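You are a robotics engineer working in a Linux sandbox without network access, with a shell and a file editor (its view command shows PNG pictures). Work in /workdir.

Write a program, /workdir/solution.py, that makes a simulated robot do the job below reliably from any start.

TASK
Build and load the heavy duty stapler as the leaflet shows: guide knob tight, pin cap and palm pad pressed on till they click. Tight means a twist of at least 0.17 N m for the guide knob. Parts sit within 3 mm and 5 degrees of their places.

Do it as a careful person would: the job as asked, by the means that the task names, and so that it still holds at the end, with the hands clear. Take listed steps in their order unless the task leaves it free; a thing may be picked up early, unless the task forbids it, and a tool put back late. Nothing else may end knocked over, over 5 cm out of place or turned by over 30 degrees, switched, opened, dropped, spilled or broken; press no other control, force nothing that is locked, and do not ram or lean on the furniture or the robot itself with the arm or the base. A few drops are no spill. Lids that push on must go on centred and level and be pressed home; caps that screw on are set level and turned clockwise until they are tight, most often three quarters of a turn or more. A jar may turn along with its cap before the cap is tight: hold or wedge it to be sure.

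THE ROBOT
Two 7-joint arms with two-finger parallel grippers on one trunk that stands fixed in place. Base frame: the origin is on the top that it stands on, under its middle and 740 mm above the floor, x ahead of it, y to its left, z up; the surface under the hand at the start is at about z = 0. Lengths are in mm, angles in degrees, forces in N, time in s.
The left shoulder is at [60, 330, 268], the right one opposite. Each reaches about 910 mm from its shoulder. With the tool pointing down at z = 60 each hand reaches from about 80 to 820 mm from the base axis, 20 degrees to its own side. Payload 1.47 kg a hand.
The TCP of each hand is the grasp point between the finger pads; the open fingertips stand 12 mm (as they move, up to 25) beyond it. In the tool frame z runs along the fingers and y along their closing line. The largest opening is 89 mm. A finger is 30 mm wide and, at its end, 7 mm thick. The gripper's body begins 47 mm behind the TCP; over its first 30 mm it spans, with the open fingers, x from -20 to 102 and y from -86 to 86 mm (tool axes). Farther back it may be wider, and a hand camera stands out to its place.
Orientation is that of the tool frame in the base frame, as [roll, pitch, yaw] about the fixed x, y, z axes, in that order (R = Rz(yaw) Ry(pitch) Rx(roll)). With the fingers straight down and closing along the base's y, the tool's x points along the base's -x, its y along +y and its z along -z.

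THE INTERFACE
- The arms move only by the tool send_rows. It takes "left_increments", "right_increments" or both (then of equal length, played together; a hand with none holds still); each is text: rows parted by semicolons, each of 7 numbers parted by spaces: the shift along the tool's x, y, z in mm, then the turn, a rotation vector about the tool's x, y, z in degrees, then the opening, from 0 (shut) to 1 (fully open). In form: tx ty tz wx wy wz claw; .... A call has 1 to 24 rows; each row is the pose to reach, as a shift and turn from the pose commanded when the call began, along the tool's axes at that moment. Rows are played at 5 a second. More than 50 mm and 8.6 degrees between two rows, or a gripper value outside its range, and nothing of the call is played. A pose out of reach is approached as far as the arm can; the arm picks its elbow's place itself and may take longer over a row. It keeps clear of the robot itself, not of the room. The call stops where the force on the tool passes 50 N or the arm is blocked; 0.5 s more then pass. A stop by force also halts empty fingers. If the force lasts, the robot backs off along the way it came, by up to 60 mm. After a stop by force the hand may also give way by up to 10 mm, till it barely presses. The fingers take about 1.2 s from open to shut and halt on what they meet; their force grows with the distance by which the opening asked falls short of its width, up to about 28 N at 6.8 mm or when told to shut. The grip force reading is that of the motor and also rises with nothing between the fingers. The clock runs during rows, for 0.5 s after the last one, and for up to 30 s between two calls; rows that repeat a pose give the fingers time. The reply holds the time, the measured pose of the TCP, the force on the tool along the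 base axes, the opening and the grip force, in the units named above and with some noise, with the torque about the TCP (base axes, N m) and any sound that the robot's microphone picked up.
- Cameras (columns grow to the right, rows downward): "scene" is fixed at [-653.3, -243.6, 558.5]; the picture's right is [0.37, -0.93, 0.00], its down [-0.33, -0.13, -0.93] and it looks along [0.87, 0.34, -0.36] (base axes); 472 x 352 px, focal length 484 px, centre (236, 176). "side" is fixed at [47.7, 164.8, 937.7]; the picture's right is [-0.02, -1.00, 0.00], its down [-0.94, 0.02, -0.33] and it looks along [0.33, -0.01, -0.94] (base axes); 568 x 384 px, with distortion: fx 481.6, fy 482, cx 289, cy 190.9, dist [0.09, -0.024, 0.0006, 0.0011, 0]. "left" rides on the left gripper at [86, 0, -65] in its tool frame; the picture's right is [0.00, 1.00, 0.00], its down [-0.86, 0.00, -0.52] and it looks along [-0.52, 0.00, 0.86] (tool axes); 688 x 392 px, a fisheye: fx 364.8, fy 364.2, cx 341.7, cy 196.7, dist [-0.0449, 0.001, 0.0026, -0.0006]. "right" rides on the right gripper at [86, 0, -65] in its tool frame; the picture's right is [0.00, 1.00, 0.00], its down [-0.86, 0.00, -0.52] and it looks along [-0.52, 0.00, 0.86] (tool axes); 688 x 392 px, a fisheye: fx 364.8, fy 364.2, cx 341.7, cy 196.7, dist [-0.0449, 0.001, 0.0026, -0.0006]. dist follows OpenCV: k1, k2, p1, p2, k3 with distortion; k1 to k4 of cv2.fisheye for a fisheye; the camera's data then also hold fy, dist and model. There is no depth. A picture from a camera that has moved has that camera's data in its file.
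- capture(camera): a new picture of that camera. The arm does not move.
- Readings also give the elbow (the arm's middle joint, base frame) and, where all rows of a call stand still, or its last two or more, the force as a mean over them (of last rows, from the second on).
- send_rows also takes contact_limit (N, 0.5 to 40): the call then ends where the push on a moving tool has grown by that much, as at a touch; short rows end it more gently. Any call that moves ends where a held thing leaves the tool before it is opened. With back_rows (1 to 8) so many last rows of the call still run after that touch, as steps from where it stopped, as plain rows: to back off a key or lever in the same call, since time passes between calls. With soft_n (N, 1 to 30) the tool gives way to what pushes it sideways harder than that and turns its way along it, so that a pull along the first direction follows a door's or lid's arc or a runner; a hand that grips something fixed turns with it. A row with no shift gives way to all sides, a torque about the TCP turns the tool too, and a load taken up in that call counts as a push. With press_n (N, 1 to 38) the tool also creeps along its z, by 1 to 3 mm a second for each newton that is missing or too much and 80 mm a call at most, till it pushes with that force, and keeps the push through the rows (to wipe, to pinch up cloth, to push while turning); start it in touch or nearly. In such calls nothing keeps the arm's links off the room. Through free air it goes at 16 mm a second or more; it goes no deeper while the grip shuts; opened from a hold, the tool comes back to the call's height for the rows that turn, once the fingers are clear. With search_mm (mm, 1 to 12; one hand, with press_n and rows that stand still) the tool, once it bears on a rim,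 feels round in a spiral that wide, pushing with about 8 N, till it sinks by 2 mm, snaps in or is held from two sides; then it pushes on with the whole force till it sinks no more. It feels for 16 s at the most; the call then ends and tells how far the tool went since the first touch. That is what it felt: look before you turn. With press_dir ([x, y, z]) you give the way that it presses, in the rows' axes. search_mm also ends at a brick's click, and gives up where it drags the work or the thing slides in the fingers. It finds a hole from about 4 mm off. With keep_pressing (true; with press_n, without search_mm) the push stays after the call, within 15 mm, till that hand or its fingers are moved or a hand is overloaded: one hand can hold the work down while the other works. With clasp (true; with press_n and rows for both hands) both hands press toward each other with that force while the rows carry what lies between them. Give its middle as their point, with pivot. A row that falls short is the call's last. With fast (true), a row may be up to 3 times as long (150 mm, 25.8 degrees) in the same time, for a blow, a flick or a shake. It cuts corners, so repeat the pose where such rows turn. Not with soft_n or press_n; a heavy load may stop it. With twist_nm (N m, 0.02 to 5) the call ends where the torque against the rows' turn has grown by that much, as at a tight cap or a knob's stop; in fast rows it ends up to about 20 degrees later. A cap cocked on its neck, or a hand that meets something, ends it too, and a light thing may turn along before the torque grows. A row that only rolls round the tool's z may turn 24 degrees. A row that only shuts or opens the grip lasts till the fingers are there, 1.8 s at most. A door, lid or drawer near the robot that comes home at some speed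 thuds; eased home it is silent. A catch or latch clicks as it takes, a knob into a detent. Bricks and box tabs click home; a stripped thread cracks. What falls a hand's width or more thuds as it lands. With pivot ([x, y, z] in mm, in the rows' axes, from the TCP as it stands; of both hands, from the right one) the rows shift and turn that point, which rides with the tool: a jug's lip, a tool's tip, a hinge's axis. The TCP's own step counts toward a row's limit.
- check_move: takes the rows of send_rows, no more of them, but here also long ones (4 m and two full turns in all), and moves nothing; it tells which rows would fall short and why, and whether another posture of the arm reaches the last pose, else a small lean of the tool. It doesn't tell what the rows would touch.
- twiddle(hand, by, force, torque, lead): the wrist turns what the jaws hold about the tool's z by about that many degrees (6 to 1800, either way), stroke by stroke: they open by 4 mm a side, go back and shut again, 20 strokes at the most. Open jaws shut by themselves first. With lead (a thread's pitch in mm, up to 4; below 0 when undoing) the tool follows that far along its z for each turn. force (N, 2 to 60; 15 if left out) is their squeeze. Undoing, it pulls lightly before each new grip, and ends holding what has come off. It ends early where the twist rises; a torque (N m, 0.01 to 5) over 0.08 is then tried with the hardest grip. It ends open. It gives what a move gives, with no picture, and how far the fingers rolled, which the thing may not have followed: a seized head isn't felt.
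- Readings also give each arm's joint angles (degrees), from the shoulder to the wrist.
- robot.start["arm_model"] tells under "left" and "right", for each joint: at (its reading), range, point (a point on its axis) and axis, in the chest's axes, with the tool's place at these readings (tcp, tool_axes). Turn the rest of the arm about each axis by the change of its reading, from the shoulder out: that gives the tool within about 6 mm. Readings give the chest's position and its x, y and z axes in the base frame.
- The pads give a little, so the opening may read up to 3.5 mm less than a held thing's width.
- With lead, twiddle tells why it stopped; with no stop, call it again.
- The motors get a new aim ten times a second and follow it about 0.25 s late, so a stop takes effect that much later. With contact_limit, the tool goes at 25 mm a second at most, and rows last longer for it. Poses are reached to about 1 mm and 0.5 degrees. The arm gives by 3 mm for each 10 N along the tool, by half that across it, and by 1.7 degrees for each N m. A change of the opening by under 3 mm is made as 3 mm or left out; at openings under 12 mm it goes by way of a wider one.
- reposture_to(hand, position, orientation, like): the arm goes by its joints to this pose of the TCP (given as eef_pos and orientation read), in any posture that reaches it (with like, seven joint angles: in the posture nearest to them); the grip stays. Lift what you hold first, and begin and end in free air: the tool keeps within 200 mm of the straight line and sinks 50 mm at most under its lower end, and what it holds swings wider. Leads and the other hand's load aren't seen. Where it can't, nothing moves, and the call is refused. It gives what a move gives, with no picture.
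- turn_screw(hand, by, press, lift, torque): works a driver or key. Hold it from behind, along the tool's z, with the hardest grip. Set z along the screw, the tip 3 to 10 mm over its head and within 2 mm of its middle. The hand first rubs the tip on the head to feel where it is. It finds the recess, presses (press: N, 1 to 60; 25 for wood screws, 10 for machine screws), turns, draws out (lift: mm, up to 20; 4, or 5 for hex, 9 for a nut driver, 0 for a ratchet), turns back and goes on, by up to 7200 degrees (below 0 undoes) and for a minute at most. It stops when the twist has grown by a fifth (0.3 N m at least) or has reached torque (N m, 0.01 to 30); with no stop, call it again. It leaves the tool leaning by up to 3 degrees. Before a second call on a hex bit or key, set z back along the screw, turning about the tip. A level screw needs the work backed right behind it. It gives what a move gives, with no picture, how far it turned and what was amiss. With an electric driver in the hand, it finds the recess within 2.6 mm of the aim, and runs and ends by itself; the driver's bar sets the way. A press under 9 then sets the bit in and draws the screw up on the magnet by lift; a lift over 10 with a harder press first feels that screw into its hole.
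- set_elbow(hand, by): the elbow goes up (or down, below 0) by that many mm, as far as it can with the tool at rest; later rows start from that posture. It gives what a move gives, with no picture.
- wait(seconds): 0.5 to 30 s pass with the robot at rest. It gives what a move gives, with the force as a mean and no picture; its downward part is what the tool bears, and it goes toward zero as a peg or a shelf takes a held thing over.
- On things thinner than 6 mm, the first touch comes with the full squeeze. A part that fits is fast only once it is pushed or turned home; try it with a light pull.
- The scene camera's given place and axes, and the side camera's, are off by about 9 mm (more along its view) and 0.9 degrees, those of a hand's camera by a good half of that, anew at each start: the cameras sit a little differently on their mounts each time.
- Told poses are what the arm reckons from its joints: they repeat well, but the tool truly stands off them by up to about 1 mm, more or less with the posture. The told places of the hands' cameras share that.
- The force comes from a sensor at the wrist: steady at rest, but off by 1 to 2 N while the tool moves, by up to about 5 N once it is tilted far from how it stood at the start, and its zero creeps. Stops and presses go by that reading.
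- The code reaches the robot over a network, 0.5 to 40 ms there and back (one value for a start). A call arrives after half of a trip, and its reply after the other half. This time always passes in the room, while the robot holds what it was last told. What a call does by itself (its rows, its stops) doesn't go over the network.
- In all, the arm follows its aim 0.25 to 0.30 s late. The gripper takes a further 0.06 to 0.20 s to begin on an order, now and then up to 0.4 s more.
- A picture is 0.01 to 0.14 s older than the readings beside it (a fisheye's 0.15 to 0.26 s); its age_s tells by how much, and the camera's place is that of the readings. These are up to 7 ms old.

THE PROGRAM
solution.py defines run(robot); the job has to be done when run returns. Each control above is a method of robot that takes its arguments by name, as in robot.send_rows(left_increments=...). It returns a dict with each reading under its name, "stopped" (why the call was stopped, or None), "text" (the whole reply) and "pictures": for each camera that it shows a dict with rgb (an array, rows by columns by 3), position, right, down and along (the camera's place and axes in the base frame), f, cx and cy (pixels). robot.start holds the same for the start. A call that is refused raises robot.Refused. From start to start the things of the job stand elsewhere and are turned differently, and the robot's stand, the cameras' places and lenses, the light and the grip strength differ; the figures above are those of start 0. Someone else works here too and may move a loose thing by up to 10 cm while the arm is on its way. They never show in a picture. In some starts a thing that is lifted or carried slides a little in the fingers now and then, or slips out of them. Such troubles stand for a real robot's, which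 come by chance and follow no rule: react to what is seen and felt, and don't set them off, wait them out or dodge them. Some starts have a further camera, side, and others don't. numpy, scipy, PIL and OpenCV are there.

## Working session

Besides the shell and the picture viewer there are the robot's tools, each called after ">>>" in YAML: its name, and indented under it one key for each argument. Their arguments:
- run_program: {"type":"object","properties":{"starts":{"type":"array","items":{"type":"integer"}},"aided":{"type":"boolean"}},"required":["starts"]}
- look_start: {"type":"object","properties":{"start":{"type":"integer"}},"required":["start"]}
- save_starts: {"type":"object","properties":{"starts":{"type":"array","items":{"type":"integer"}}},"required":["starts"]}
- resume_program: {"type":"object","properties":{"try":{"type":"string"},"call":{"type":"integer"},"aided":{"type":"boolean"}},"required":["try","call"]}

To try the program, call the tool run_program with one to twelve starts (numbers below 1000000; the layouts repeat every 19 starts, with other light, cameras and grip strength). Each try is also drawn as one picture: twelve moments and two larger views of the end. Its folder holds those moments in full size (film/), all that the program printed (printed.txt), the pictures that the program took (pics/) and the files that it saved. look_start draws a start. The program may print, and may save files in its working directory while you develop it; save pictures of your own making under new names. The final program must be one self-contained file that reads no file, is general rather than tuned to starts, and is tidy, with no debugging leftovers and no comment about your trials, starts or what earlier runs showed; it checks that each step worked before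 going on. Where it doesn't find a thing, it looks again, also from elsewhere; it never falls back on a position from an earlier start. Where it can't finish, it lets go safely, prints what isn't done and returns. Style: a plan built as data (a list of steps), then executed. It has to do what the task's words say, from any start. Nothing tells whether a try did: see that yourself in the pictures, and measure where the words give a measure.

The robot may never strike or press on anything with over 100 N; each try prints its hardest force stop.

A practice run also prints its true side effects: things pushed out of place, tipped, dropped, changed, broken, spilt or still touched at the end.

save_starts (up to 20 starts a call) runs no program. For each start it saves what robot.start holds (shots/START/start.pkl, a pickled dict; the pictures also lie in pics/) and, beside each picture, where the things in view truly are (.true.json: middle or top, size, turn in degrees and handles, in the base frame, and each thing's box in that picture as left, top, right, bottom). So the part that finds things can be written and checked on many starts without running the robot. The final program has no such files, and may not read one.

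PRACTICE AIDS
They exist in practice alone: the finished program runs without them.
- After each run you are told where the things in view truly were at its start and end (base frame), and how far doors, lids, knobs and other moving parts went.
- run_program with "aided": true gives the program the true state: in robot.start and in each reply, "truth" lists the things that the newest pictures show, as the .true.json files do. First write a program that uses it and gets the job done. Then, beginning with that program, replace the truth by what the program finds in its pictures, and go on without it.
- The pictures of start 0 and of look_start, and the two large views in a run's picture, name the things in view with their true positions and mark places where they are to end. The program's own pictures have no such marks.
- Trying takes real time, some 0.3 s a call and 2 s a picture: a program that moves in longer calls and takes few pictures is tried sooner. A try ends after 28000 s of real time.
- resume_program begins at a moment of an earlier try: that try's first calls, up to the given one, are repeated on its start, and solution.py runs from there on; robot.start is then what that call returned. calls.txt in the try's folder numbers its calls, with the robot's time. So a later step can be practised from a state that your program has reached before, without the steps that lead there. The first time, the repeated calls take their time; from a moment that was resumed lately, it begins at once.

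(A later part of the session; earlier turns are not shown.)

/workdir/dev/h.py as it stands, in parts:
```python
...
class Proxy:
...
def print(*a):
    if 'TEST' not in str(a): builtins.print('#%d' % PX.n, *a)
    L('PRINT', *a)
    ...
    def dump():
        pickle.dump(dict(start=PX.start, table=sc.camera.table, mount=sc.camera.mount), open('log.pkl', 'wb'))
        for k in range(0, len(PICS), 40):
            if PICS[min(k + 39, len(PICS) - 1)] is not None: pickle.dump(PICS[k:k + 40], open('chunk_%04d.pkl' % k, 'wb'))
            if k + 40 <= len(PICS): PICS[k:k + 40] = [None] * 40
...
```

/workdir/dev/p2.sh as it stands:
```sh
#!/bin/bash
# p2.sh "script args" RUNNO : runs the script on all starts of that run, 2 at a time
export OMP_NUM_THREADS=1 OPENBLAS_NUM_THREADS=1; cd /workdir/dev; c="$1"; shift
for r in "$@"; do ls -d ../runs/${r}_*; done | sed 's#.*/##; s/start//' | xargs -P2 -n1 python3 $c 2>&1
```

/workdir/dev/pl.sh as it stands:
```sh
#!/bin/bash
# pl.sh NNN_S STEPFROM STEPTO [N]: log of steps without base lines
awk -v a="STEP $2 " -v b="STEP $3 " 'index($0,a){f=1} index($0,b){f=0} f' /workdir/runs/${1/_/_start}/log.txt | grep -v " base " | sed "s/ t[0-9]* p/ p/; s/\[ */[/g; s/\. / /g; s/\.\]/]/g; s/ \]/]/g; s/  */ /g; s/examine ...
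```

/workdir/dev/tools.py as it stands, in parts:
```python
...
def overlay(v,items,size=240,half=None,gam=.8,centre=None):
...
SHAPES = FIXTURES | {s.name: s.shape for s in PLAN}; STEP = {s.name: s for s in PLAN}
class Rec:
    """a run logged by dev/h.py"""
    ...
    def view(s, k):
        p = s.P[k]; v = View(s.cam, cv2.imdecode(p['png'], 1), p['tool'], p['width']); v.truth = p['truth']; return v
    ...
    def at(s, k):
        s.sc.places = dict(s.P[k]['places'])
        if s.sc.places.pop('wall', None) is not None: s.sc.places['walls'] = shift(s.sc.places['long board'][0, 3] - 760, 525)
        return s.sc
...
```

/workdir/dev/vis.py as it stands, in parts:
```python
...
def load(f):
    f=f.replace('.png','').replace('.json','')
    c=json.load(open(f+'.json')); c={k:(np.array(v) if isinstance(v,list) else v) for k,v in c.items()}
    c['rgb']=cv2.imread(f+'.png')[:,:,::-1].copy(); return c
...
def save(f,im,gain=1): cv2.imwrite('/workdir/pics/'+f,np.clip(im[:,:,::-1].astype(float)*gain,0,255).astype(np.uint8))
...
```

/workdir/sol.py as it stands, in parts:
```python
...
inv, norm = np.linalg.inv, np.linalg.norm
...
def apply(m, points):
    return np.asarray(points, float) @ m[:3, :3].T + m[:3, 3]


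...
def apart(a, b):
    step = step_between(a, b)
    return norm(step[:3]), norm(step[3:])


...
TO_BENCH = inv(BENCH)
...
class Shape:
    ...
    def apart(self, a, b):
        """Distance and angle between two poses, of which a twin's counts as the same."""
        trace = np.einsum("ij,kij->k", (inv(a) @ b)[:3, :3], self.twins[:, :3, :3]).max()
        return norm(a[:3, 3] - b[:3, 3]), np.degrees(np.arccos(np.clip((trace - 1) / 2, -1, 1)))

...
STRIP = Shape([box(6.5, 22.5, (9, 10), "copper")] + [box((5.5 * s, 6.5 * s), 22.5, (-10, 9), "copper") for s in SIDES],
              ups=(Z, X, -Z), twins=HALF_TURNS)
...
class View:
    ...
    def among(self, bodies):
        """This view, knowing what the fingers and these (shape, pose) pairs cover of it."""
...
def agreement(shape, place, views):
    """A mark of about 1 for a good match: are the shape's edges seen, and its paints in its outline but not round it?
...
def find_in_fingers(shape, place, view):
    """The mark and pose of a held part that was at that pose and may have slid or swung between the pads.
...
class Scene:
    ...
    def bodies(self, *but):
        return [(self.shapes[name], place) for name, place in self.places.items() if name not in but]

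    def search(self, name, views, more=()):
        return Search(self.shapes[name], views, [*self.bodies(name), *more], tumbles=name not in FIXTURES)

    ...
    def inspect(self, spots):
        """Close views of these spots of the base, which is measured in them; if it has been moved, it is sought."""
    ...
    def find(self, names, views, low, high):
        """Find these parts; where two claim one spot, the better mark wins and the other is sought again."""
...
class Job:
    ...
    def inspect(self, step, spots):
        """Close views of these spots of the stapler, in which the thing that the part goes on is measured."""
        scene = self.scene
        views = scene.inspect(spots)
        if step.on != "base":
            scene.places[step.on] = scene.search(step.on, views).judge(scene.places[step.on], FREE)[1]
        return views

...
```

```bash
cd /workdir && cat src/45_find.py; grep -n "LEVEL\b.*=\|^FREE\|^LEVEL" src/*.py | head -5
```

```text
# ---------------------------------------------------------------- finding things

FREE = np.array([5, 5, 5, 10, 10, 10.0])
LEVEL = np.array([5, 5, 5, 0.02, 0.02, 10])
SURFACES = (0.0, 8.0, 18.0)
PROBES = 80


def mark_of(sighting):
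    return sighting[0]


def agreement(shape, place, views):
    """A mark of about 1 for a good match: are the shape's edges seen, and its paints in its outline but not round it?

    In front of something of like paint, the edges count for the paint too.  Stripes must show where they are due.
    """
    edges, inside, outside = np.array([0, shape.radius / 2]), np.array([0, 0, 10.0]), np.array([0, 10.0])
    stripes = []
    points, normals = shape.faces[shape.probes, :3], shape.faces[shape.probes, 3:]
    halo, paints = points + (4 + shape.radius / 15) * normals, shape.paints[shape.probes]
    for view in views:
        matches = view.match_edges(shape, place, 1.2)
        if matches:
            weights = matches.lengths * np.where(matches.contour, 1, 0.3)
            edges += weights @ (matches.strengths * np.exp(-0.5 * matches.offsets ** 2)), weights.sum()
        eye = apply(inv(place), view.eye)
        sight = unit(eye - points)
        facing = dot(normals, sight)
        mirrors_table = (paints == "steel") & ((2 * facing[:, None] * normals - sight) @ place[2, :3] < 0)
        shown = (facing > 0.1) & ~mirrors_table & ~shape.hides(points, eye)
        beside = ~shape.hides(2 * halo - eye, eye, 2.0)
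        in_sight = view.sees(apply(place, points))[0]
        for paint in set(paints):
            k = shown & (paints == paint)
            votes, told = view.votes(apply(place, points[k]), paint)
            inside += np.array([votes, in_sight[k] & ~told, np.where(in_sight[k], 1, 0.15)]) @ facing[k]
            votes, told = view.votes(apply(place, halo[beside & (paints == paint)]), paint)
            outside += np.maximum(votes, 0).sum(), told.sum()
        if len(shape.stripes):
            stripes += list(view.stripes(shape, place))
    edges = edges[0] / edges[1]
    if len(stripes) > 5:
        edges = min(edges + 0.7 * np.mean(stripes), 0.1 + 3 * np.mean(stripes))
    agreement.last = np.array([edges, inside[0] / inside[2], outside[0] / outside[1]])  # DEV
    return edges + (0.5 * inside[0] + 0.8 * edges * inside[1]) / inside[2] - 0.7 * outside[0] / outside[1]


class Volume:
    """A box of voxels, each holding how far the views agree that it has one of the shape's paints."""

    def __init__(self, shape, views, low, high, step, by_edges=False):
        self.low, self.step = np.asarray(low, float), step
        axes = [np.arange(a, b, step) for a, b in zip(low, high)]
        self.size, points = np.array([len(a) for a in axes]), grid(*axes)
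        paints = list(dict.fromkeys(shape.paints[shape.probes]))
        self.layers = []
        for paint in paints:
            total, count = sum(np.array(view.votes(points, paint, by_edges)) for view in views)
            self.layers.append(ndimage.gaussian_filter(((total - 0.5) / (count + 1)).reshape(self.size), 0.7))
        self.layers = np.array(self.layers)
        k = shape.probes[np.linspace(0, len(shape.probes) - 1, PROBES).astype(int)]
        halo = shape.faces[k, :3] + 14 * shape.faces[k, 3:]
        self.outside, self.normals = shape.distance(halo) > 10, shape.faces[k, 3:]
        self.probes = np.vstack([shape.faces[k, :3], halo])
        self.layer = np.array([paints.index(p) for p in shape.paints[np.r_[k, k]]])

    def peaks(self, radius, count):
        """The middles of the most marked blobs of about that radius."""
        sigma = np.clip(radius / 4, 3, 10) / self.step
        smooth = ndimage.gaussian_filter(np.maximum(self.layers[0] + 0.4, 0), (sigma, sigma, min(sigma, 1)))
        smooth -= 0.7 * ndimage.uniform_filter(smooth, (round(12 * sigma), round(12 * sigma), 1))
        top = smooth.max(2)
        spots = np.argwhere(top == ndimage.maximum_filter(top, round(4 * sigma) + 1))
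        heights = top[tuple(spots.T)]
        spots = spots[np.argsort(-heights)[:min(count, max(1, np.sum(heights > 0.3 * heights.max())))]]
        return self.low + self.step * np.c_[spots, smooth.argmax(2)[tuple(spots.T)]]

    def values(self, places):
        points = self.probes @ places[:, :3, :3].transpose(0, 2, 1) + places[:, None, :3, 3]
        i, j, k = np.clip(np.int32((points - self.low) / self.step + 0.5), 0, self.size - 1).transpose(2, 0, 1)
        values = np.where(points[..., 2] > -2, self.layers[self.layer, i, j, k], -1)
        sideways = self.outside & (np.abs(places[:, 2, :3] @ self.normals.T) < 0.6)
        return values[:, :PROBES].mean(1) - 0.4 * (values[:, PROBES:] * sideways).sum(1) / (sideways.sum(1) + 0.1)

    def climb(self, places, strides, chance):
        """Let each pose wander uphill in ever smaller steps; gives the poses and their values."""
        values = self.values(places)
        for scale in np.geomspace(1, 0.08, 70):
            steps, trials = chance.normal(size=(len(places), 6)) * strides * scale, places.copy()
            trials[:, :3, 3] += steps[:, :3]
            trials[:, :3, :3] = Rotation.from_rotvec(steps[:, 3:], degrees=True).as_matrix() @ places[:, :3, :3]
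            new = self.values(trials)
            places, values = np.where((new > values)[:, None, None], trials, places), np.maximum(new, values)
        return places, values


def mix_ups(shape):
    """Changes of pose in a shape's own frame: turned over, moved along or about an axis, swung about an end."""
    strides = np.diag(np.r_[np.clip((shape.high - shape.low) / 10, 2.5, 4), [min(12, 300 / shape.radius)] * 3])
    changes = [nudged(np.eye(4), k * stride) for k in (1, -1, 2.5, -2.5) for stride in strides]
    flips = [turn(180 * axis) for axis in (X, Y, Z)]
    if shape.long:
        waist = shape.skin[np.abs(shape.skin[:, 1]) < 15, 2]
        flips += [shift(z=waist.min() + waist.max()) @ flip for flip in flips[:2]]
        changes += [shift(y=s * y) @ flip for flip in HALF_TURNS for y in range(8, 25, 4) for s in SIDES]
        changes += [shift(y=end) @ turn(a * axis) @ shift(y=-end)
                    for end in (-120, 120) for axis in (X, Z) for a in (2, -2, 5, -5)]
    return [*flips, *changes, *flips]


class Search:
    """The search for one shape in some views, among known bodies.  A sighting is a (mark, pose) pair."""

    def __init__(self, shape, views, bodies, tumbles=True):
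        self.shape, self.bodies, self.tumbles = shape, bodies, tumbles
        self.views = [view.among(bodies) for view in views]
        self.chance = np.random.default_rng(0)

    def judge(self, guess, leeway, spreads=(4, 3, 2, 1.5, 1.2)):
        """Fit the shape from a guess and mark the result; one that floats, sinks in or lies oddly loses."""
        place = fit(self.shape, guess, self.views, leeway, spreads)
        gap = abs(clearance(apply(place, self.shape.skin), self.bodies).min()) * self.tumbles
        return (agreement(self.shape, place, self.views) - 0.03 * np.clip(gap - 1.5, 0, 15) - 0.06 * (leeway is FREE)
                + 0.02 * place[2, :3] @ self.shape.ups[0]), place

    def guesses(self, volume, spot):
        """Likely poses round a spot, each with the leeway that it has."""
        shape, found = self.shape, []
        around = np.arange(-120, 121, 8) if shape.long else [-10, 0, 10]
        near = spot * (1, 1, 0) + grid(around, around, [1])
        floors = [z for z in SURFACES if np.any(np.abs(clearance(near + z * Z, self.bodies) - 1) < 1.5)]
        lies = [(swing(up, Z), z - (shape.corners @ up).min())
                for up in shape.ups for z in (floors if self.tumbles else [0])]
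        for lie, height in lies + [(swing(shape.ups[0], Z), None), (None, None)] * self.tumbles:
            if lie is None:
                places = np.array([pose(spot, axes) for axes in Rotation.random(48, self.chance).as_matrix()])
            else:
                places = np.array([pose(spot) @ turn(a * Z) @ lie for a in range(0, 360, 15)])
            if height is not None:
                places[:, 2, 3] = height
            strides = np.r_[1, 1, height is None, lie is None, lie is None, 1] * np.repeat([shape.radius / 5, 20], 3)
            places, values = volume.climb(places, strides, self.chance)
            kept = []
            for k in np.argsort(-values):
                if len(kept) < (4 if lie is None else 2) and not any(
                        np.all(np.less(shape.apart(places[k], places[j]), (shape.radius / 4, 22))) for j in kept):
                    kept.append(k)
            found += [(values[k], places[k], FREE if lie is None else LEVEL) for k in kept]
        best = max(value for value, _, leeway in found if leeway is LEVEL)
        return [(place, leeway) for value, place, leeway in found if value > best - 0.3]

    def scan(self, low, high, step, spots, by_edges=False):
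        """The best sighting at each of the likeliest spots between two corners, the best first."""
        volume = Volume(self.shape, self.views, low, high, step, by_edges)
        spreads = (9, 7, 5) * (not self.tumbles) + (4, 3, 2, 1.5, 1.2)
        return sorted((max((self.judge(*guess, spreads) for guess in self.guesses(volume, spot)), key=mark_of)
                       for spot in volume.peaks(self.shape.radius, spots)), key=mark_of, reverse=True)

    def polish(self, sighting):
        """Try to better a sighting by trying the poses that it could be mistaken for."""
        shape, best = self.shape, sighting
        for change in mix_ups(shape):
            guess = best[1] @ change
            ups = (guess[:3, :3] @ shape.twins[:, :3, :3] @ shape.ups.T).transpose(0, 2, 1).reshape(-1, 3)
            levelling = turn_of(swing(ups[np.argmax(ups[:, 2])], Z))
            if norm(levelling) < 15:
                best = max(best, self.judge(nudged(guess, np.r_[0, 0, 0, levelling]), LEVEL), key=mark_of)
            if norm(levelling) > 1.5:
                best = max(best, self.judge(guess, FREE), key=mark_of)
        return best if best[0] < sighting[0] + 0.04 else self.polish(best)


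def find_leaflet(views, bodies, base):
    """The pose of the leaflet, which stands behind the stapler's base."""
    views = [view.among(bodies) for view in views]
    volume = Volume(LEAFLET, views, base[:3, 3] + (-450, 80, 2), base[:3, 3] + (450, 330, 8), 5)
    places = np.array([base @ shift(x, y) @ turn(a * Z)
                       for x, y, a in grid(range(-200, 201, 10), range(230, 350, 5), range(-16, 17, 2))])
    return fit(LEAFLET, places[np.argmax(volume.values(places))], views, (1, 1, 0.02, 0.002, 0.002, 1), (9, 7, 5, 3, 2))


def find_corner(views, bodies):
    """The pose of the room's corner: the walls stand where the table ends, to the left and behind."""
    views, corner = [view.among(bodies) for view in views], np.zeros(3)
    reach = np.arange(0, 400, 5)
    for start, way in (((-720, 150, 0), -X), ((-760, 350, 0), Y)):
        points = start + grid(reach, range(-90, 91, 10)) @ np.array([way, np.cross(Z, way)])
        grey = sum(view.votes(points, "grey")[0] for view in views).reshape(len(reach), -1).sum(1)
        corner += (way @ start + reach[np.argmin(np.cumsum(grey))]) * way
    return pose(corner)


def find_in_fingers(shape, place, view):
    """The mark and pose of a held part that was at that pose and may have slid or swung between the pads.

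    One view tells little of a small part's swing, so that needs strong signs.
    """
    across, up = view.tool[:3, 1], way_out(view.tool)
    skin = apply(place, shape.skin)
    gaps = view.fingers.distance(apply(inv(view.tool), skin))
    pivot = pose(skin[gaps < gaps.min() + 1].mean(0), np.c_[np.cross(across, up), across, up])
    sightings, doubt = [], 0.01 if shape.long else 0.35
    for drop, swung in grid([0, 2, 4, 6, 9], [0, -5, 5, -11, 11, -18, 18, -27, 27]):
        moved = pivot @ shift(z=-drop) @ turn(swung * Y)
        for cost, leeway in ((0, (0.1, 0.1, 5, 0.1, 0.1, 0.1)), (doubt, (0.1, 0.1, 5, 0.1, 10, 0.1)),
                             (doubt + 0.08, (5, 0.1, 5, 0.1, 10, 3))):
            if cost or not swung:
                found = fit(shape, moved @ inv(pivot) @ place, [view], leeway, pivot=moved)
                cost += np.dot(apart(place, found), (0.004, 0.003)) + 0.05 * max((found - place)[2, 3] - 1, 0)
                sightings.append((agreement(shape, found, [view]) - cost, found))
    return max(sightings, key=mark_of)

src/45_find.py:3:FREE = np.array([5, 5, 5, 10, 10, 10.0])
src/45_find.py:4:LEVEL = np.array([5, 5, 5, 0.02, 0.02, 10])
src/45_find.py:168:                best = max(best, self.judge(nudged(guess, np.r_[0, 0, 0, levelling]), LEVEL), key=mark_of)
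src/60_scene.py:74:            _, base = max((search.judge(base @ shift(y=y), LEVEL) for y in range(-24, 25, 8)), key=mark_of)
src/60_scene.py:117:            self.move_base(max(search.judge(self.places["base"], LEVEL), *search.scan(low, high, 6, 4), key=mark_of)[1])
```

```bash
cd /workdir && dev/py <<'E'
import glob,re,collections
for f in sorted(glob.glob('/workdir/runs/0[34]2_*/log.txt')):
    step=None
    for l in open(f):
        w=l.split()
        if 'STEP' in l: step=' '.join(w[5:])
        if 'load slid' in l and 'err' in l:
            e=np.array(re.findall(r'\[([^\]]*)\]',l)[0].split(),float); s=float(w[5]); t=re.search(r'tilt (\d+)/(\d+)',l)
            if norm(e)>2.2 or s>3 or abs(int(t[1])-int(t[2]))>3: print(f[14:27],step,l.strip())
r=Rec('042_2136'); v=r.view(80); p=r.P[80]
P0=p['tool']@inv(p['grasp'])
sc=r.at(80); vv=v.among(sc.bodies())
m,P1=find_in_fingers(STRIP,P0,vv); print(m,agreement(STRIP,P1,[vv]),agreement.last,agreement(STRIP,P0,[vv]),agreement.last)
import inspect; print(inspect.getsource(overlay))
E
```

```text
032_start1208 return spring #781 t1146 p115 load slid 1.2 err[ 0.4  0.5 -0.1] tilt 0/180 w18.0
032_start1249 return spring #516 t773 p54 load slid 0.7 err[-0.1  0.1 -0.4] tilt 0/180 w18.0
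032_start1249 return spring #520 t778 p55 load slid 0.4 err[ 0.1  1.  -0.6] tilt 0/180 w18.0
032_start1285 lever #824 t1164 p106 load slid 5.9 err[-0.1 -0.  -1.3] tilt 1/1 w32.8
032_start1285 hinge pin #882 t1254 p117 load slid 0.4 err[-0.1  0.4  1.6] tilt 90/94 w17.6
032_start1285 hinge pin #887 t1262 p118 load slid 0.1 err[-0.2  0.9  2.3] tilt 90/94 w17.6
042_start1229 return spring #858 t1168 p102 load slid 0.0 err[-0.6  0.1 -0.2] tilt 0/179 w17.7
042_start1229 return spring #862 t1173 p103 load slid 0.6 err[-0.2  0.4 -0.9] tilt 0/179 w17.7
042_start1229 lever #1241 t1730 p164 load slid 1.7 err[ 0.2 -1.9 -1.9] tilt 0/0 w32.9
042_start1229 lever #1247 t1739 p165 load slid 0.0 err[-0.2 -1.6 -1.5] tilt 0/0 w32.9
042_start2104 return spring #518 t752 p54 load slid 0.5 err[ 0.2 -0.7 -0.3] tilt 0/180 w17.6
042_start2116 magazine #837 t1182 p108 load slid 2.5 err[ 0.4 -0.  -3.1] tilt 2/0 w22.0
042_start2136 rear strip #651 t990 p81 load slid 7.0 err[ 0.7  1.1 -7. ] tilt 1/1 w12.9
042_start2136 rear strip #777 t1196 p101 load slid 0.6 err[-0.   0.1  2.8] tilt 0/1 w12.9
042_start2144 lever #970 t1444 p127 load slid 1.2 err[-0.  -1.3 -2.3] tilt 0/1 w32.8
042_start2144 lever #976 t1454 p128 load slid 0.8 err[-0.  -0.4 -2.4] tilt 0/0 w32.8
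042_start2144 lever #981 t1460 p129 load slid 0.4 err[ 0.2 -1.1 -2.1] tilt 0/0 w32.8
042_start2164 pin cap #1028 t1529 p145 load slid 0.8 err[ 0.2 -0.3  0.6] tilt 90/94 w19.6
042_start2189 hinge pin #1013 t1515 p139 load slid 0.0 err[0.7 1.1 1.9] tilt 90/92 w18.0
0.2947433511044065 0.3228409521471984 [0.21 0.09 0.  ] 0.21246484559500378 [ 0.2  -0.11  0.  ]
def overlay(v,items,size=240,half=None,gam=.8,centre=None):
    sh,P=items[0][:2]; px=v.project(apply(P,sh.corners)); c=(px.min(0)+px.max(0))/2 if centre is None else np.array(centre); h=half or (px.max(0)-px.min(0)).max()*.6+6
    s=size/2/h; im=cv2.warpAffine(v.rgb,np.array([[s,0,size/2-s*c[0]],[0,s,size/2-s*c[1]]]),(size,size),flags=cv2.INTER_CUBIC)
    im=(255*(im/255)**gam).astype(np.uint8)
    for k,(sh,P) in enumerate(items):
        p=sh.outline(apply(inv(P),v.eye))[0]
        for u in ((v.project(apply(P,p))-c)*s+size/2).round().astype(int):
            if 0<=u.min() and u.max()<size-1: im[u[1]:u[1]+1+(size>300),u[0]:u[0]+1+(size>300)]=[(0,255,0),(255,0,255),(0,255,255)][min(k,2)]
    return im
```

```bash
cd /workdir && dev/py <<'E'
r=Rec('042_2136'); ims=[]
for k in (80,100,r.find('front strip','look_at_load')[0]):
    v=r.view(k); p=r.P[k]
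    P0=p['tool']@inv(p['grasp'])
    sc=r.at(k); vv=v.among(sc.bodies())
    m,P1=find_in_fingers(STRIP,P0,vv); print(k,m,agreement(STRIP,P1,[vv]),agreement.last)
    ims.append(overlay(v,[(STRIP,P0),(STRIP,P1)],size=420,half=75))
save('a.png',np.hstack(ims))
E
cat src/40_view.py
```

```text
80 0.2947433511044065 0.3228409521471984 [0.21 0.09 0.  ]
100 0.2784666809967939 0.28067191721175766 [0.2  0.02 0.  ]
72 0.4789753867698884 0.48036350887155155 [0.36 0.24 0.  ]
# ---------------------------------------------------------------- pictures

def tones_of(rgb):
    """For each pixel, the logarithms of red over green, of green over blue, and of green."""
    level = np.log(cv2.GaussianBlur(rgb.astype(np.float32), (0, 0), 1.0) + 4)
    return level @ np.float32([[1, -1, 0], [0, 1, -1], [0, 1, 0]]).T


# A pixel has a paint as far as each weighted sum of its tones, less the table's, has gone from one bound to the other.
PAINTS = {
    "grey": [((0.55, 0.83, 0), -0.08, -0.2), ((0, 1, 0), -0.7, -0.5)],
    "black": [((0.3, 0.5, 1), -0.5, -0.9), ((1, 0, 0), 0.2, 0.1), ((0, 1, 0), 0.4, 0.2), ((0, 1, 0), -0.7, -0.5)],
    "blue": [((0, 1, 0), -0.42, -0.6)],
    "yellow": [((-3, 1, 0), 0.12, 0.3), ((0, 1, 0), 0.2, 0.4)],
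    "copper": [((1, -0.3, 0), 0.03, 0.08), ((1, 0, 0), 0.02, 0.08), ((1, -0.4, 0), 0.32, 0.22)],
    "orange": [((1, -0.4, 0), 0.17, 0.3), ((1, -1, 0), 0.85, 0.65)],
    "red": [((1, -1, 0), 0.5, 0.75), ((1, 0, 0), 0.3, 0.45)],
    "board": [((1, -0.5, 0), 0.0, -0.03), ((0, 1, 0), -0.2, -0.1)],
}
PAINTS["steel"] = PAINTS["grey"]
LOOK_ALIKES = [{"grey", "steel", "black"}, {"copper", "orange"}, {"orange", "red"}]


class Camera:
    """A hand camera: its pose in the tool frame and the table's tones, both found as the job goes on."""

    def __init__(self, picture, tool):
        axes = Rotation.from_matrix(np.c_[picture["right"], picture["down"], picture["along"]]).as_matrix()
        self.mount = self.told = inv(tool) @ TO_BENCH @ pose(picture["position"], axes)
        self.focal = np.array([picture["f"], picture["fy"]])
        self.centre = np.array([picture["cx"], picture["cy"]])
        self.distortion = np.r_[picture["dist"][::-1], 1]
        self.size = np.array(picture["rgb"].shape[1::-1])
        self.table = np.zeros(2, np.float32)
        spots = (np.dstack(np.meshgrid(*[np.arange(0, n, 2) for n in self.size])) + 0.01 - self.centre) / self.focal
        thetas = np.linspace(0, 1.6, 200)
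        theta = np.interp(norm(spots, axis=2), thetas * np.polyval(self.distortion, thetas ** 2), thetas)
        self.rays = np.float32(np.dstack([unit(spots) * np.sin(theta)[..., None], np.cos(theta)]))

    def project(self, points):
        off_axis = np.hypot(points[..., 0], points[..., 1]) + 1e-9
        theta = np.arctan2(off_axis, points[..., 2])
        scale = theta * np.polyval(self.distortion, np.minimum(theta, 1.6) ** 2) / off_axis
        return self.centre + self.focal * points[..., :2] * scale[..., None]


class View:
    """A picture, with the pose and opening that the hand had."""

    def __init__(self, camera, rgb, tool, opening):
        self.camera, self.rgb, self.tool, self.opening = camera, rgb, tool, opening
        self.fingers = fingers(round(opening, 1))
        level = cv2.GaussianBlur(rgb.astype(np.float32), (0, 0), 0.7)
        channels = level @ np.float32([[1, 1, 1], [3.5, -3.5, 0], [1.5, 1.5, -3]]).T / 3
        self.slopes = [cv2.Sobel(channels, -1, 1 - k, k, scale=1 / 8) for k in (0, 1)]
        self.grain = np.median(norm(self.slopes[0][::3, ::3], axis=2))
        self.paints, self.patches, self.taken = {}, {}, {}
        self.known_edges = np.zeros(rgb.shape[:2], np.uint8)
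        self.depth = np.full(camera.rays.shape[:2], np.inf, np.float32)

    @property
    def frame(self):
        return self.tool @ self.camera.mount

    @property
    def eye(self):
        return self.frame[:3, 3]

    def project(self, points):
        return self.camera.project(apply(inv(self.frame), points))

    def painted(self, paint):
        """For each pixel, from -1 to 1: how surely it has that paint."""
        if paint not in self.paints:
            tones = tones_of(self.rgb)
            tones[..., :2] -= self.camera.table
            some = tones[::4, ::4].reshape(-1, 3)
            tones[..., 2] -= np.median(some[np.argsort(norm(some[:, :2], axis=1))[:len(some) // 3], 2])
            self.paints[paint] = np.float16(2 * np.prod([np.clip((tones @ np.float32(weights) - a) / (b - a), 0, 1)
                                                         for weights, a, b in PAINTS[paint]], axis=0) - 1)
        return self.paints[paint]

    def draw(self, shape, place):
        """For each solid in view: its paint, a window of the picture at half size, and its depths there."""
        back = inv(place) @ self.frame
        for solid in shape.solids:
            pixels = self.project(apply(place, solid.frame)) / 2
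            low, high = np.int32(np.clip([pixels.min(0) - 1, pixels.max(0) + 2], 0, self.camera.size // 2))
            if np.all(low < high):
                window = np.s_[low[1]:high[1], low[0]:high[0]]
                yield solid.paint, window, solid.depths(back[:3, 3], self.camera.rays[window] @ np.float32(back[:3, :3].T))

    def strokes(self, shape, place):
        """The ends, in the picture, of short lines along the shape's edges."""
        points, tangents = shape.outline(apply(inv(place), self.eye))[:2]
        ends = points[:, None] + 0.6 * shape.spacing * np.reshape(SIDES, (2, 1)) * tangents[:, None]
        return np.int32(self.project(apply(place, ends)).round())

    def among(self, bodies):
        """This view, knowing what the fingers and these (shape, pose) pairs cover of it."""
        view = copy.copy(self)
        view.depth, view.known_edges, view.taken = self.depth.copy(), self.known_edges.copy(), {}
        for shape, place in [(self.fingers, self.tool), *bodies]:
            key = id(shape), (inv(place) @ self.frame).tobytes()
            if key not in self.patches:
                self.patches[key] = list(self.draw(shape, place)), list(self.strokes(shape, place))
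            patches, strokes = self.patches[key]
            cv2.polylines(view.known_edges, strokes, False, 1, 3)
            for paint, window, depths in patches:
                view.depth[window] = np.minimum(view.depth[window], depths + 12 * (paint == "board"))
                view.taken.setdefault(paint, np.zeros(view.depth.shape, np.uint8))[window] |= np.isfinite(depths)
        view.depth = cv2.erode(view.depth, None)
        view.taken = {paint: cv2.dilate(mask, None) > 0 for paint, mask in view.taken.items()}
        return view

    def sees(self, points):
        """Which points are in sight, and their columns and rows."""
        pixels = np.int32(self.project(points).round())
        inside = np.clip(pixels, 4, self.camera.size - 5)
        columns, rows = inside.T
        near = norm(points - self.eye, axis=1) < self.depth[rows // 2, columns // 2] + 4
        return np.all(pixels == inside, axis=1) & near, columns, rows

    @cached_property
    def busy(self):
        """For each pixel, 1 if it lies among sharp edges that no known body accounts for, and -1 if not."""
        slope = np.hypot(*(slope[..., 0] for slope in self.slopes))
        edges = (slope > 2 + 1.5 * np.median(slope)) & (cv2.dilate(self.known_edges, None) == 0)
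        disc = cv2.getStructuringElement(cv2.MORPH_ELLIPSE, (31, 31))
        return 2 * np.float32(cv2.morphologyEx(np.uint8(edges), cv2.MORPH_CLOSE, disc)) - 1

    def votes(self, points, paint, by_edges=False):
        """How surely each point is in front of that paint, and whether the view can tell.

        In front of a known body of like paint it can only tell by strange edges.
        """
        seen, columns, rows = self.sees(points)
        values = np.float32(self.painted(paint)[rows, columns])
        for other, mask in self.taken.items():
            alike = other == paint or any({other, paint} <= paints for paints in LOOK_ALIKES)
            if alike and by_edges:
                values = np.where(mask[rows // 2, columns // 2], self.busy[rows, columns], values)
            elif alike or other is None:
                seen &= ~mask[rows // 2, columns // 2]
        return values * seen, seen

    def stripes(self, shape, place):
        """For each of the shape's striped spots that is in sight, from 0 to 1: how clearly it shows stripes."""
        eye, rows = apply(inv(place), self.eye), shape.stripes
        rows = rows[(dot(rows[:, 3:6], unit(eye - rows[:, :3])) > 0.3) & self.sees(apply(place, rows[:, :3]))[0]]
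        lines = self.project(apply(place, rows[:, None, :3] + np.arange(-3, 4)[:, None] * rows[:, None, 6:]))
        along = unit(lines[:, -1:] - lines[:, :1])
        slopes = np.dstack([ndimage.map_coordinates(slope[..., 0], (lines[..., 1], lines[..., 0]), order=1)
                            for slope in self.slopes])
        across, beside = dot(slopes, along), dot(slopes, along[..., ::-1] * (1, -1))
        power = np.maximum(np.minimum(across.max(1), -across.min(1)) - np.abs(beside).mean(1) - 0.7 * self.grain, 0)
        return power / (power + 4)

    def edge_geometry(self, points, tangents):
        """For edge samples: pixel, normal in the picture, and pixels moved along it for each mm."""
        pixels = self.project(points)
        along = unit(self.project(points + 0.1 * tangents) - pixels)
        normals = along[..., ::-1] * (1, -1)
        across = unit(np.cross(points - self.eye, tangents))
        rate = dot(self.project(points + 0.1 * across) - pixels, normals) / 0.1
        return pixels, normals, across * rate[..., None]

    def match_edges(self, shape, place, spread):
        """Look for the shape's edges within about `spread` pixels of where they should be."""
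        points, tangents, lengths, contour = shape.outline(apply(inv(place), self.eye))
        points, tangents = apply(place, points), tangents @ place[:3, :3].T
        seen, columns, rows = self.sees(points)
        lengths = lengths * np.where(self.known_edges[rows, columns], 0.15, 1)
        if seen.sum() < 4:
            return None
        pixels, normals, rates = self.edge_geometry(points[seen], tangents[seen])
        along = normals[:, ::-1] * (1, -1)
        offsets = np.arange(-round(5 * spread) - 2, round(5 * spread) + 3) / 2
        lines = np.vstack([(pixels + k * along)[:, None] + offsets[:, None] * normals[:, None] for k in (-1.5, 0, 1.5)])
        dx, dy = (cv2.remap(slope, np.float32(lines), None, cv2.INTER_LINEAR).reshape(3, len(pixels), -1, 3).mean(0)
                  for slope in self.slopes)
        across, beside = (norm(dx * d[:, :1, None] + dy * d[:, 1:, None], axis=2) for d in (normals, along))
        before, here, after = across[:, :-2], across[:, 1:-1], across[:, 2:]
        power = np.maximum(here - 1.5 * beside[:, 1:-1] - 0.7 * self.grain, 0) * (here > before) * (here >= after)
        found = offsets[1:-1] + 0.25 * np.clip((after - before) / np.maximum(2 * here - before - after, 1e-6), -1, 1)
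        strength = power / (power + 4)
        best = np.arange(len(found)), np.argmax(strength * np.exp(-0.5 * (found / spread) ** 2), axis=1)
        foreshortening = norm(np.cross(unit(points[seen] - self.eye), tangents[seen]), axis=1)
        return Matches(points[seen], rates, found[best], strength[best], lengths[seen] * foreshortening, contour[seen])


@dataclass
class Matches:
    points: np.ndarray
    rates: np.ndarray
    offsets: np.ndarray
    strengths: np.ndarray
    lengths: np.ndarray
    contour: np.ndarray

    def weights(self, spread):
        return (self.strengths * self.lengths * np.where(self.contour, 1, 0.4)
                / (1 + (self.offsets / (0.6 * spread)) ** 2) ** 2)

    def jacobian(self, centre):
        """Pixels moved for each mm and degree by which the points are nudged about a centre."""
        return np.c_[self.rates, np.radians(np.cross(self.points - centre, self.rates))]


def fit(shape, place, views, leeway, spreads=(4, 3, 2, 1.5, 1.2), pivot=None):
    """Move the shape till its edges lie on those in the views.

    leeway tells how far it may go, in mm and degrees, along and about the axes of the pivot.
    """
    start = pose(place[:3, 3]) if pivot is None else pivot
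    axes = np.kron(np.eye(2), start[:3, :3])
    prior = axes @ np.diag(3.0 / np.square(leeway)) @ axes.T
    pivot, local = start, inv(start) @ place
    for spread in spreads:
        left, right = prior.copy(), prior @ step_between(pivot, start)
        for view in views:
            matches = view.match_edges(shape, pivot @ local, spread)
            if matches:
                jacobian = matches.jacobian(pivot[:3, 3])
                weighted = jacobian.T * matches.weights(spread)
                left, right = left + weighted @ jacobian, right + weighted @ matches.offsets
        pivot = nudged(pivot, np.linalg.solve(left, right))
    return pivot @ local


def fit_fingers(camera, views):
    """Shift the camera's mount till the fingers fit what stays dark in all views."""
    still = View(camera, np.sort([view.rgb for view in views], axis=0)[-2], np.eye(4), views[0].opening)
    camera.mount = camera.told
    points, normals = still.fingers.faces[still.fingers.probes, :3], still.fingers.faces[still.fingers.probes, 3:]
    halo = points + 4 * normals
    halo = halo[~still.fingers.hides(2 * halo - still.eye, still.eye, 1.0)]
    offset = max(grid(*[np.arange(-20, 21, 2)] * 3),
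                 key=lambda o: still.votes(points + o, "black")[0].mean() - still.votes(halo + o, "black")[0].mean())
    camera.mount = inv(fit(still.fingers, pose(offset), [still], (5, 5, 5, 0.002, 0.002, 0.002))) @ camera.told


def fit_mount(camera, views, base, spreads):
    """Adjust the camera's mount and the place of the stapler's base on the table till both fit all views."""
    base = on_table(base)
    for spread in spreads:
        left = np.diag(np.r_[spread ** 2 * np.repeat([1, 50], 3), 1, 1, 1e9, 1e9, 1e9, 30])
        right = left @ np.r_[step_between(camera.mount, camera.told), np.zeros(6)]
        for view in views:
            for shape, place in ((BASE, base), (view.fingers, view.tool)):
                matches = view.match_edges(shape, place, spread if shape is BASE else min(spread, 3))
                if matches:
                    jacobian = np.c_[-matches.jacobian(view.eye) @ np.kron(np.eye(2), view.tool[:3, :3]),
                                     matches.jacobian(base[:3, 3]) * (shape is BASE)]
                    weighted = jacobian.T * matches.weights(spread) * (1 if shape is BASE else 0.2)
                    left, right = left + weighted @ jacobian, right + weighted @ matches.offsets
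        step = np.linalg.solve(left, right)
        camera.mount, base = nudged(camera.mount, step[:6]), nudged(base, step[6:])
    return base
```

View /workdir/pics/a.png

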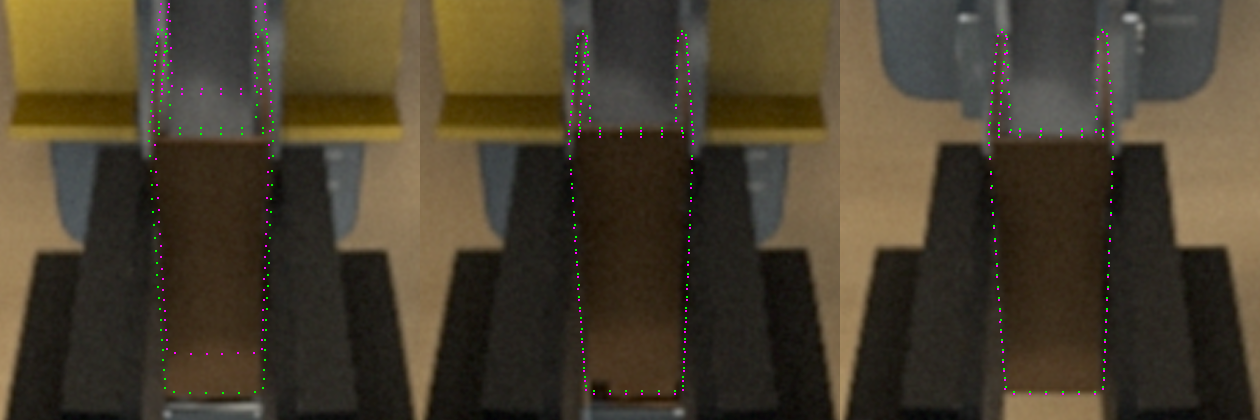

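```bash
cd /workdir && cat dev/tools.py | head -60; cat > dev/e8.py <<'E'
from tools import *
r=Rec(sys.argv[1]); out=[]
for k,p in enumerate(r.P):
    if 'look_at_load' in p['by'] and p['grasp'] is not None:
        n=p['step']; sh=SHAPES[n]; P0=p['tool']@inv(p['grasp']); vv=r.view(k).among(r.at(k).bodies())
        m,P1=find_in_fingers(sh,P0,vv)
        ts=[t for t in p['truth'] if n.split()[-1] in t['name'].split()[-1]]
        c=min((apply(TO_BENCH,t['centre']) for t in ts),key=lambda c:norm(c-P0[:3,3])) if ts else np.full(3,np.nan)
        out.append((sys.argv[1],k,n,m,P0[:3,3]-c,P1[:3,3]-c,apart(P0,P1)[1]))
pickle.dump(out,open('/tmp/e8_%s.pkl'%sys.argv[1],'wb'))
E
cat > dev/e8s.py <<'E'
import pickle,glob,numpy as np
np.set_printoptions(suppress=True,precision=1,linewidth=200)
A=[x for f in glob.glob('/tmp/e8_*.pkl') for x in pickle.load(open(f,'rb'))]
for n in dict.fromkeys(a[2] for a in A):
    B=[a for a in A if a[2]==n]
    print('%-13s'%n,len(B),(np.sort([b[3] for b in B])[[0,1,2,len(B)//2]]*100).round(),'rms0',np.sqrt(np.nanmean([b[4]**2 for b in B],0)),'rms1',np.sqrt(np.nanmean([b[5]**2 for b in B],0)))
    for b in B:
        if np.linalg.norm(b[5])>2 or np.linalg.norm(b[4])>2: print('     ',b[0],b[1],'%.2f'%b[3],b[4],b[5],'%.0f'%b[6])
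E
time dev/p2.sh e8.py 042; python3 dev/e8s.py
```

```text
import sys; sys.path.insert(0,'/workdir'); sys.path.insert(0,'/workdir/dev')
import pickle,glob,time,re
import sol
from sol import *
from vis import save,montage,pack,load
np.set_printoptions(suppress=True,precision=2,linewidth=170)
def calviews(run):
    """views with bundle-adjusted poses"""
    C=pickle.load(open(f'/workdir/dev/cal_{run}_left.pkl','rb'))
    log=[l for l in pickle.load(open(glob.glob(f'/workdir/runs/{run}*/log.pkl')[0],'rb')) if l.get('cam','left')=='left']
    V=[]
    for c,l in zip(C,log):
        tool=pose(l['left_eef_pos'],Rotation.from_euler('xyz',l['left_orientation'],degrees=True).as_matrix())
        V.append(View(Camera(c,tool),c['rgb'],tool,l['left_gripper_width']))
    return V
def overlay(v,items,size=240,half=None,gam=.8,centre=None):
    sh,P=items[0][:2]; px=v.project(apply(P,sh.corners)); c=(px.min(0)+px.max(0))/2 if centre is None else np.array(centre); h=half or (px.max(0)-px.min(0)).max()*.6+6
    s=size/2/h; im=cv2.warpAffine(v.rgb,np.array([[s,0,size/2-s*c[0]],[0,s,size/2-s*c[1]]]),(size,size),flags=cv2.INTER_CUBIC)
    im=(255*(im/255)**gam).astype(np.uint8)
    for k,(sh,P) in enumerate(items):
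        p=sh.outline(apply(inv(P),v.eye))[0]
        for u in ((v.project(apply(P,p))-c)*s+size/2).round().astype(int):
            if 0<=u.min() and u.max()<size-1: im[u[1]:u[1]+1+(size>300),u[0]:u[0]+1+(size>300)]=[(0,255,0),(255,0,255),(0,255,255)][min(k,2)]
    return im
def parfit(make,p0,cases,spreads=(3,2,1.5,1.2,1.2,1.2),leeway=(5,5,5,10,10,10),prior=2.):
    """cases: list of [pose,views,blockers]; fits shape parameters (dict) and the poses"""
    from scipy.spatial import cKDTree
    names=list(p0); p=np.array([p0[n] for n in names],float); n=len(p); ps=p.copy(); P0=[c[0] for c in cases]
    for sp in spreads:
        S=make(**dict(zip(names,p))); D=[make(**dict(zip(names,p+.02*e))) for e in np.eye(n)]
        N=n+6*len(cases); pr=np.r_[np.full(n,prior),np.tile(3/np.square(leeway),len(cases))]; A=np.diag(pr)
        b=pr*np.r_[ps-p,np.concatenate([step_between(c[0],q) for c,q in zip(cases,P0)])]; res=[]
        for k,(P,V,Bl) in enumerate(cases):
            for v in V:
                Q=v.tool@P if Bl=='tool' else P
                m=v.match_edges(S,Q,sp)
                if not m: continue
                J=np.zeros((len(m.points),N)); J[:,n+6*k:n+6*k+6]=m.jacobian(Q[:3,3])@np.kron(np.eye(2),v.tool[:3,:3] if Bl=='tool' else np.eye(3))
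                for i,d in enumerate(D):
                    q=apply(Q,d.outline(apply(inv(Q),v.eye))[0]); ds,j=cKDTree(q).query(m.points)
                    J[:,i]=dot(q[j]-m.points,m.rates)/.02*(ds<.06)
                W=J.T*m.weights(sp); A+=W@J; b+=W@m.offsets; res+=list(m.offsets[m.strengths>.3])
        x=np.linalg.solve(A,b); p+=x[:n]
        for k,c in enumerate(cases): c[0]=nudged(c[0],x[n+6*k:n+6*k+6])
    sd=np.sqrt(np.diag(inv(A)))[:n]
    print(' '.join('%s=%.2f(%.2f)'%t for t in zip(names,p,sd)),'med|r| %.2f'%np.median(np.abs(res)))
    return make(**dict(zip(names,p)))
def desc(P): return '%s yaw %.2f tilt %.2f'%(P[:3,3].round(2),heading(P[:3,0]),angle(P[:3,2],Z))
SH={'stapler base':'BASE','anvil':'ANVIL','paper guide':'GUIDE','guide knob':'KNOB','return spring':'SPRING','staple magazine':'MAGAZINE','copper staple strip':'STRIP','sprung pusher':'PUSHER','stapler lever':'LEVER','hinge pin':'PIN','pin cap':'CAP','palm pad':'PAD','stapler leaflet':'LEAFLET','small parts board':'SMALL_BOARD','long parts board':'LONG_BOARD'}
def tshape(t): return getattr(sol,SH[t['name']])
def tpose(t):
    P=TO_BENCH@pose(t['centre'])@turn(t['yaw']*Z)
    if SH[t['name']] in('BASE','LEAFLET','SMALL_BOARD','LONG_BOARD'): P[2,3]=0
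    if t['name']=='hinge pin': P=P@turn(90*X)
    return P
def loadrun(d):
    L=[l for l in pickle.load(open(f'/workdir/runs/{d}/log.pkl','rb')) if l['hand']=='left']
    for l in L:
        if not l.get('bench'): l['tool']=TO_BENCH@l['tool']
    cam=Camera(L[0]['pic'],L[0]['tool']); V=[View(cam,l['pic']['rgb'],l['tool'],l['width']) for l in L]
anvil         16 [136. 142. 147. 159.] rms0 [0.5 0.3 0.8] rms1 [0.5 0.3 0.6]
      042_2111 20 1.51 [-1.   0.4  2.7] [-1.   0.4  1.5] 0
paper guide   15 [73. 73. 74. 78.] rms0 [0.4 0.5 0.4] rms1 [0.4 0.5 0.5]
guide knob    16 [48. 51. 51. 64.] rms0 [0.3 0.6 0.8] rms1 [0.3 0.6 0.7]
return spring 14 [ 68.  91.  92. 104.] rms0 [0.3 0.6 0.6] rms1 [0.3 0.6 0.7]
magazine      15 [26. 33. 33. 42.] rms0 [0.4 0.6 0.4] rms1 [0.4 0.5 0.9]
      042_2116 107 0.26 [ 0.4 -0.1 -0.6] [ 0.4 -0.  -3.1] 2
front strip   12 [41. 48. 48. 54.] rms0 [0.4 0.5 0.9] rms1 [0.4 0.5 0.4]
      042_2104 101 0.48 [ 0.4 -1.1  2.6] [ 0.4 -1.1  0.1] 0
rear strip    14 [28. 29. 29. 44.] rms0 [0.3 0.7 1. ] rms1 [0.3 0.7 2.1]
      042_2136 80 0.29 [0.7 1.1 0. ] [ 0.7  1.1 -7. ] 0
      042_2136 100 0.28 [-0.   0.1  2.3] [-0.   0.1  2.8] 0
      042_2136 101 0.39 [0.2 0.3 2.5] [0.2 0.3 1.1] 0
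pusher        17 [36. 39. 40. 50.] rms0 [0.4 0.3 0.3] rms1 [0.4 0.3 0.6]
lever         17 [44. 62. 62. 65.] rms0 [0.3 0.8 1.2] rms1 [0.3 1.  1.5]
      042_2144 126 0.66 [-0.1 -1.3 -1.1] [-0.  -1.3 -2.3] 0
      042_2144 127 0.65 [-0.1 -0.4 -1.6] [-0.  -0.4 -2.4] 0
      042_2144 128 0.65 [ 0.1 -1.1 -2.5] [ 0.2 -1.1 -2.1] 0
      042_2144 129 0.67 [ 0.4 -0.8 -1.9] [ 0.5 -0.8 -1.9] 0
      042_1229 163 0.63 [ 0.  -0.3 -1.3] [ 0.2 -1.9 -1.9] 0
      042_1229 164 0.62 [-0.2 -1.6 -1.6] [-0.2 -1.6 -1.5] 0
hinge pin     13 [54. 65. 68. 78.] rms0 [0.6 0.6 0.7] rms1 [0.6 0.6 0.6]
      042_2189 138 0.83 [0.7 1.  1.9] [0.7 1.1 1.9] 0
pin cap       12 [46. 59. 74. 86.] rms0 [0.8 0.5 0.7] rms1 [0.8 0.5 0.3]
      042_2104 159 0.78 [ 1.5 -0.5  1.8] [ 1.6 -0.3  0.5] 0
palm pad      17 [85. 88. 90. 93.] rms0 [0.4 0.3 0.8] rms1 [0.4 0.3 0.7]
      042_2209 295 0.91 [-0.1 -0.3 -2.4] [-0.1 -0.4 -0.1] 0
real	1m21.065s
user	2m36.761s
sys	0m1.364s
```

```bash
cd /workdir && dev/pl.sh 042_2111 1 2 40 | cut -c1-170 | grep -v " base "; dev/pl.sh 042_2209 0 1 40 | cut -c1-170; dev/pl.sh 042_1229 0 1 40 | cut -c1-170
```

```text
#123 p24 STEP 1 paper guide
#140 p27 ex paper guide 0.94 [52 85 0] [-647.2 238.6 14] err[0.5 1 0] tilt 90/90 
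#140 p27 grasp None
#140 p27 grasp c107 w80/89 f118 l-30>f90 l48
#147 p28 PRINT paper guide: it is no longer where it was
#167 p31 ex paper guide 0.18 [8 22 3] [-628.5 303.7 10.6] err[-2 -1.8 -3.4] tilt 0/90 
#194 p38 survey missing ['paper guide']
#247 p50 comb [-317.6 50.2 8]
#265 p53 ex paper guide -0.24 [0 -8 0] [-317.5 50.2 8] err[308.9 -255.3 -6] tilt 25/90 
#297 p61 survey missing ['paper guide']
#325 p68 survey missing ['paper guide']
#325 p68 PRINT paper guide: it is not to be seen
#354 p75 survey missing ['paper guide']
#381 p82 survey missing []
#398 p85 ex paper guide 0.95 [54 82 0] [-626.5 306.3 14] err[-0 0.9 -0] tilt 90/90 
#453 p97 ex anvil 1.72 [97 8 0] [-315.6 27.4 23] err[-0.3 0.5 0] HOME [0.4 -0.5 0] 0.4
#471 p100 ex paper guide 0.86 [46 80 0] [-626.5 306.3 14] err[0 0.8 -0] tilt 90/90 
#471 p100 grasp None
#471 p100 grasp c133 w80/89 f121 l10>f135 l10
#500 p104 ex paper guide 0.88 [56 64 0] [-640.8 -109.8 13.8] err[-0.2 0.5 -0.2] tilt 90/90 
#500 p104 grasp None
#500 p104 grasp c107 w80/89 f135 l-30>f90 l48
#530 p108 ex paper guide 0.91 [57 65 0] [-640.5 -112.4 12.3] err[0.2 0.7 0.3] 
#530 p108 grasp c11 w80/89 f269 l0>f94 l0
#544 p110 load slid 0.1 err[0.7 0.4 0.5] w80.0
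#546 p110 adv at [0.2 0.6 0.4]
#567 p113 ex paper guide 0.92 [61 45 0] [-319.2 74.2 23.2] err[0.4 0.7 0.2] HOME [0.3 0.3 0.4] 0.1
#1 p0 STEP 0 anvil
#69 p16 survey missing []
#69 p16 grasp c5 w46/60 f85 l0>f75 l0
#69 p16 PRINT TEST drag (25, -95, -10) True
#94 p19 ex anvil 1.27 [99 92 29] [-686.8 -40.8 5] err[0.5 0.2 0] 
#94 p19 grasp c5 w26/40 f204 l0>f175 l0
#104 p21 load slid 0.5 err[0.8 -0.6 -0.8] w26.0
#106 p21 adv at [-0.3 0.7 -1]
#154 p31 survey missing []
#167 p34 ex anvil 0.73 [57 0 0] [-323.9 -39.9 21.9] err[27.5 -70.3 -1.1] tilt 38/0 
#167 p34 measure anvil 0.73 False key [22.4 12.3 -1]
#167 p34 PRINT anvil: it is not seen in its place
#183 p37 ex anvil 0.74 [58 0 0] [-322.1 -37.1 22.6] err[29.3 -67.5 -0.4] tilt 38/0 
#234 p49 grasp c6 w46/60 f75 l0>f75 l0
#288 p58 ex anvil 0.45 [30 -10 0] [-312.3 16.3 20.6] err[37.8 -31.1 -2.4] 
#319 p66 survey missing []
#336 p69 ex anvil 1.33 [81 1 0] [-204.8 116.7 37.6] err[145.2 69.4 14.6] tilt 38/0 
#336 p69 grasp c37 w36/50 f176 l18>f75 l-20
#345 p70 PRINT anvil: the fingers did not close on it
#377 p77 survey missing []
#394 p80 ex anvil 1.64 [102 1 26] [-349.9 47.7 23.2] err[0.1 0.3 0.2] 
#445 p92 grasp c6 w46/60 f75 l0>f75 l0
#501 p101 ex anvil 1.60 [93 4 7] [-349.7 55 23.7] err[-0.4 -0.2 0.7] 
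#501 p101 grasp c22 w26/40 f175 l-10>f166 l-10
#511 p103 load slid 0.1 err[-0.3 -0.3 0.2] w26.0
#515 p104 load slid 0.0 err[-0.3 0.2 0.3] w26.0
#519 p104 adv [-0.3 0.3 0] at [-0.5 0.2 0.7]
#540 p107 ex anvil 1.60 [91 0 4] [-343.9 -22.7 23.1] err[-0.2 -0.1 0.1] HOME [-0.6 0.6 0.3] 0.2
#1 p0 STEP 0 anvil
#73 p16 survey missing []
#73 p16 grasp c3 w46/60 f92 l0>f95 l0
#73 p16 PRINT TEST drag (-18, -92, 3) True
#99 p19 ex anvil 1.21 [86 92 17] [-687 36.2 4.9] err[0.3 0.8 -0.1] 
#99 p19 grasp c2 w26/40 f133 l0>f182 l0
#113 p21 load slid 0.5 err[0.4 -0.1 0.7] w26.0
#117 p22 load slid 0.0 err[0.1 0.3 0] tilt 0/1 w26.0
#171 p22 PRINT anvil: it catches 16 mm short
#197 p25 ex anvil 1.17 [82 90 18] [-686.3 36.4 4.8] err[0.3 0.3 -0.2] 
#280 p44 survey missing []
#332 p56 grasp c3 w46/60 f95 l0>f95 l0
#386 p65 ex anvil 1.22 [86 91 17] [-686.3 36.3 5.1] err[0.3 0.2 0.1] 
#386 p65 grasp c23 w26/40 f132 l-20>f185 l-20
#400 p67 load slid 0.3 err[-0.2 0.2 0.2] w26.0
#402 p67 adv at [-0.2 -0 0.5]
#423 p70 ex anvil 1.53 [87 8 0] [-368.5 -38.5 23.5] err[-0.1 0.3 0.5] HOME [-0.3 0.6 0.6] 0.4
```

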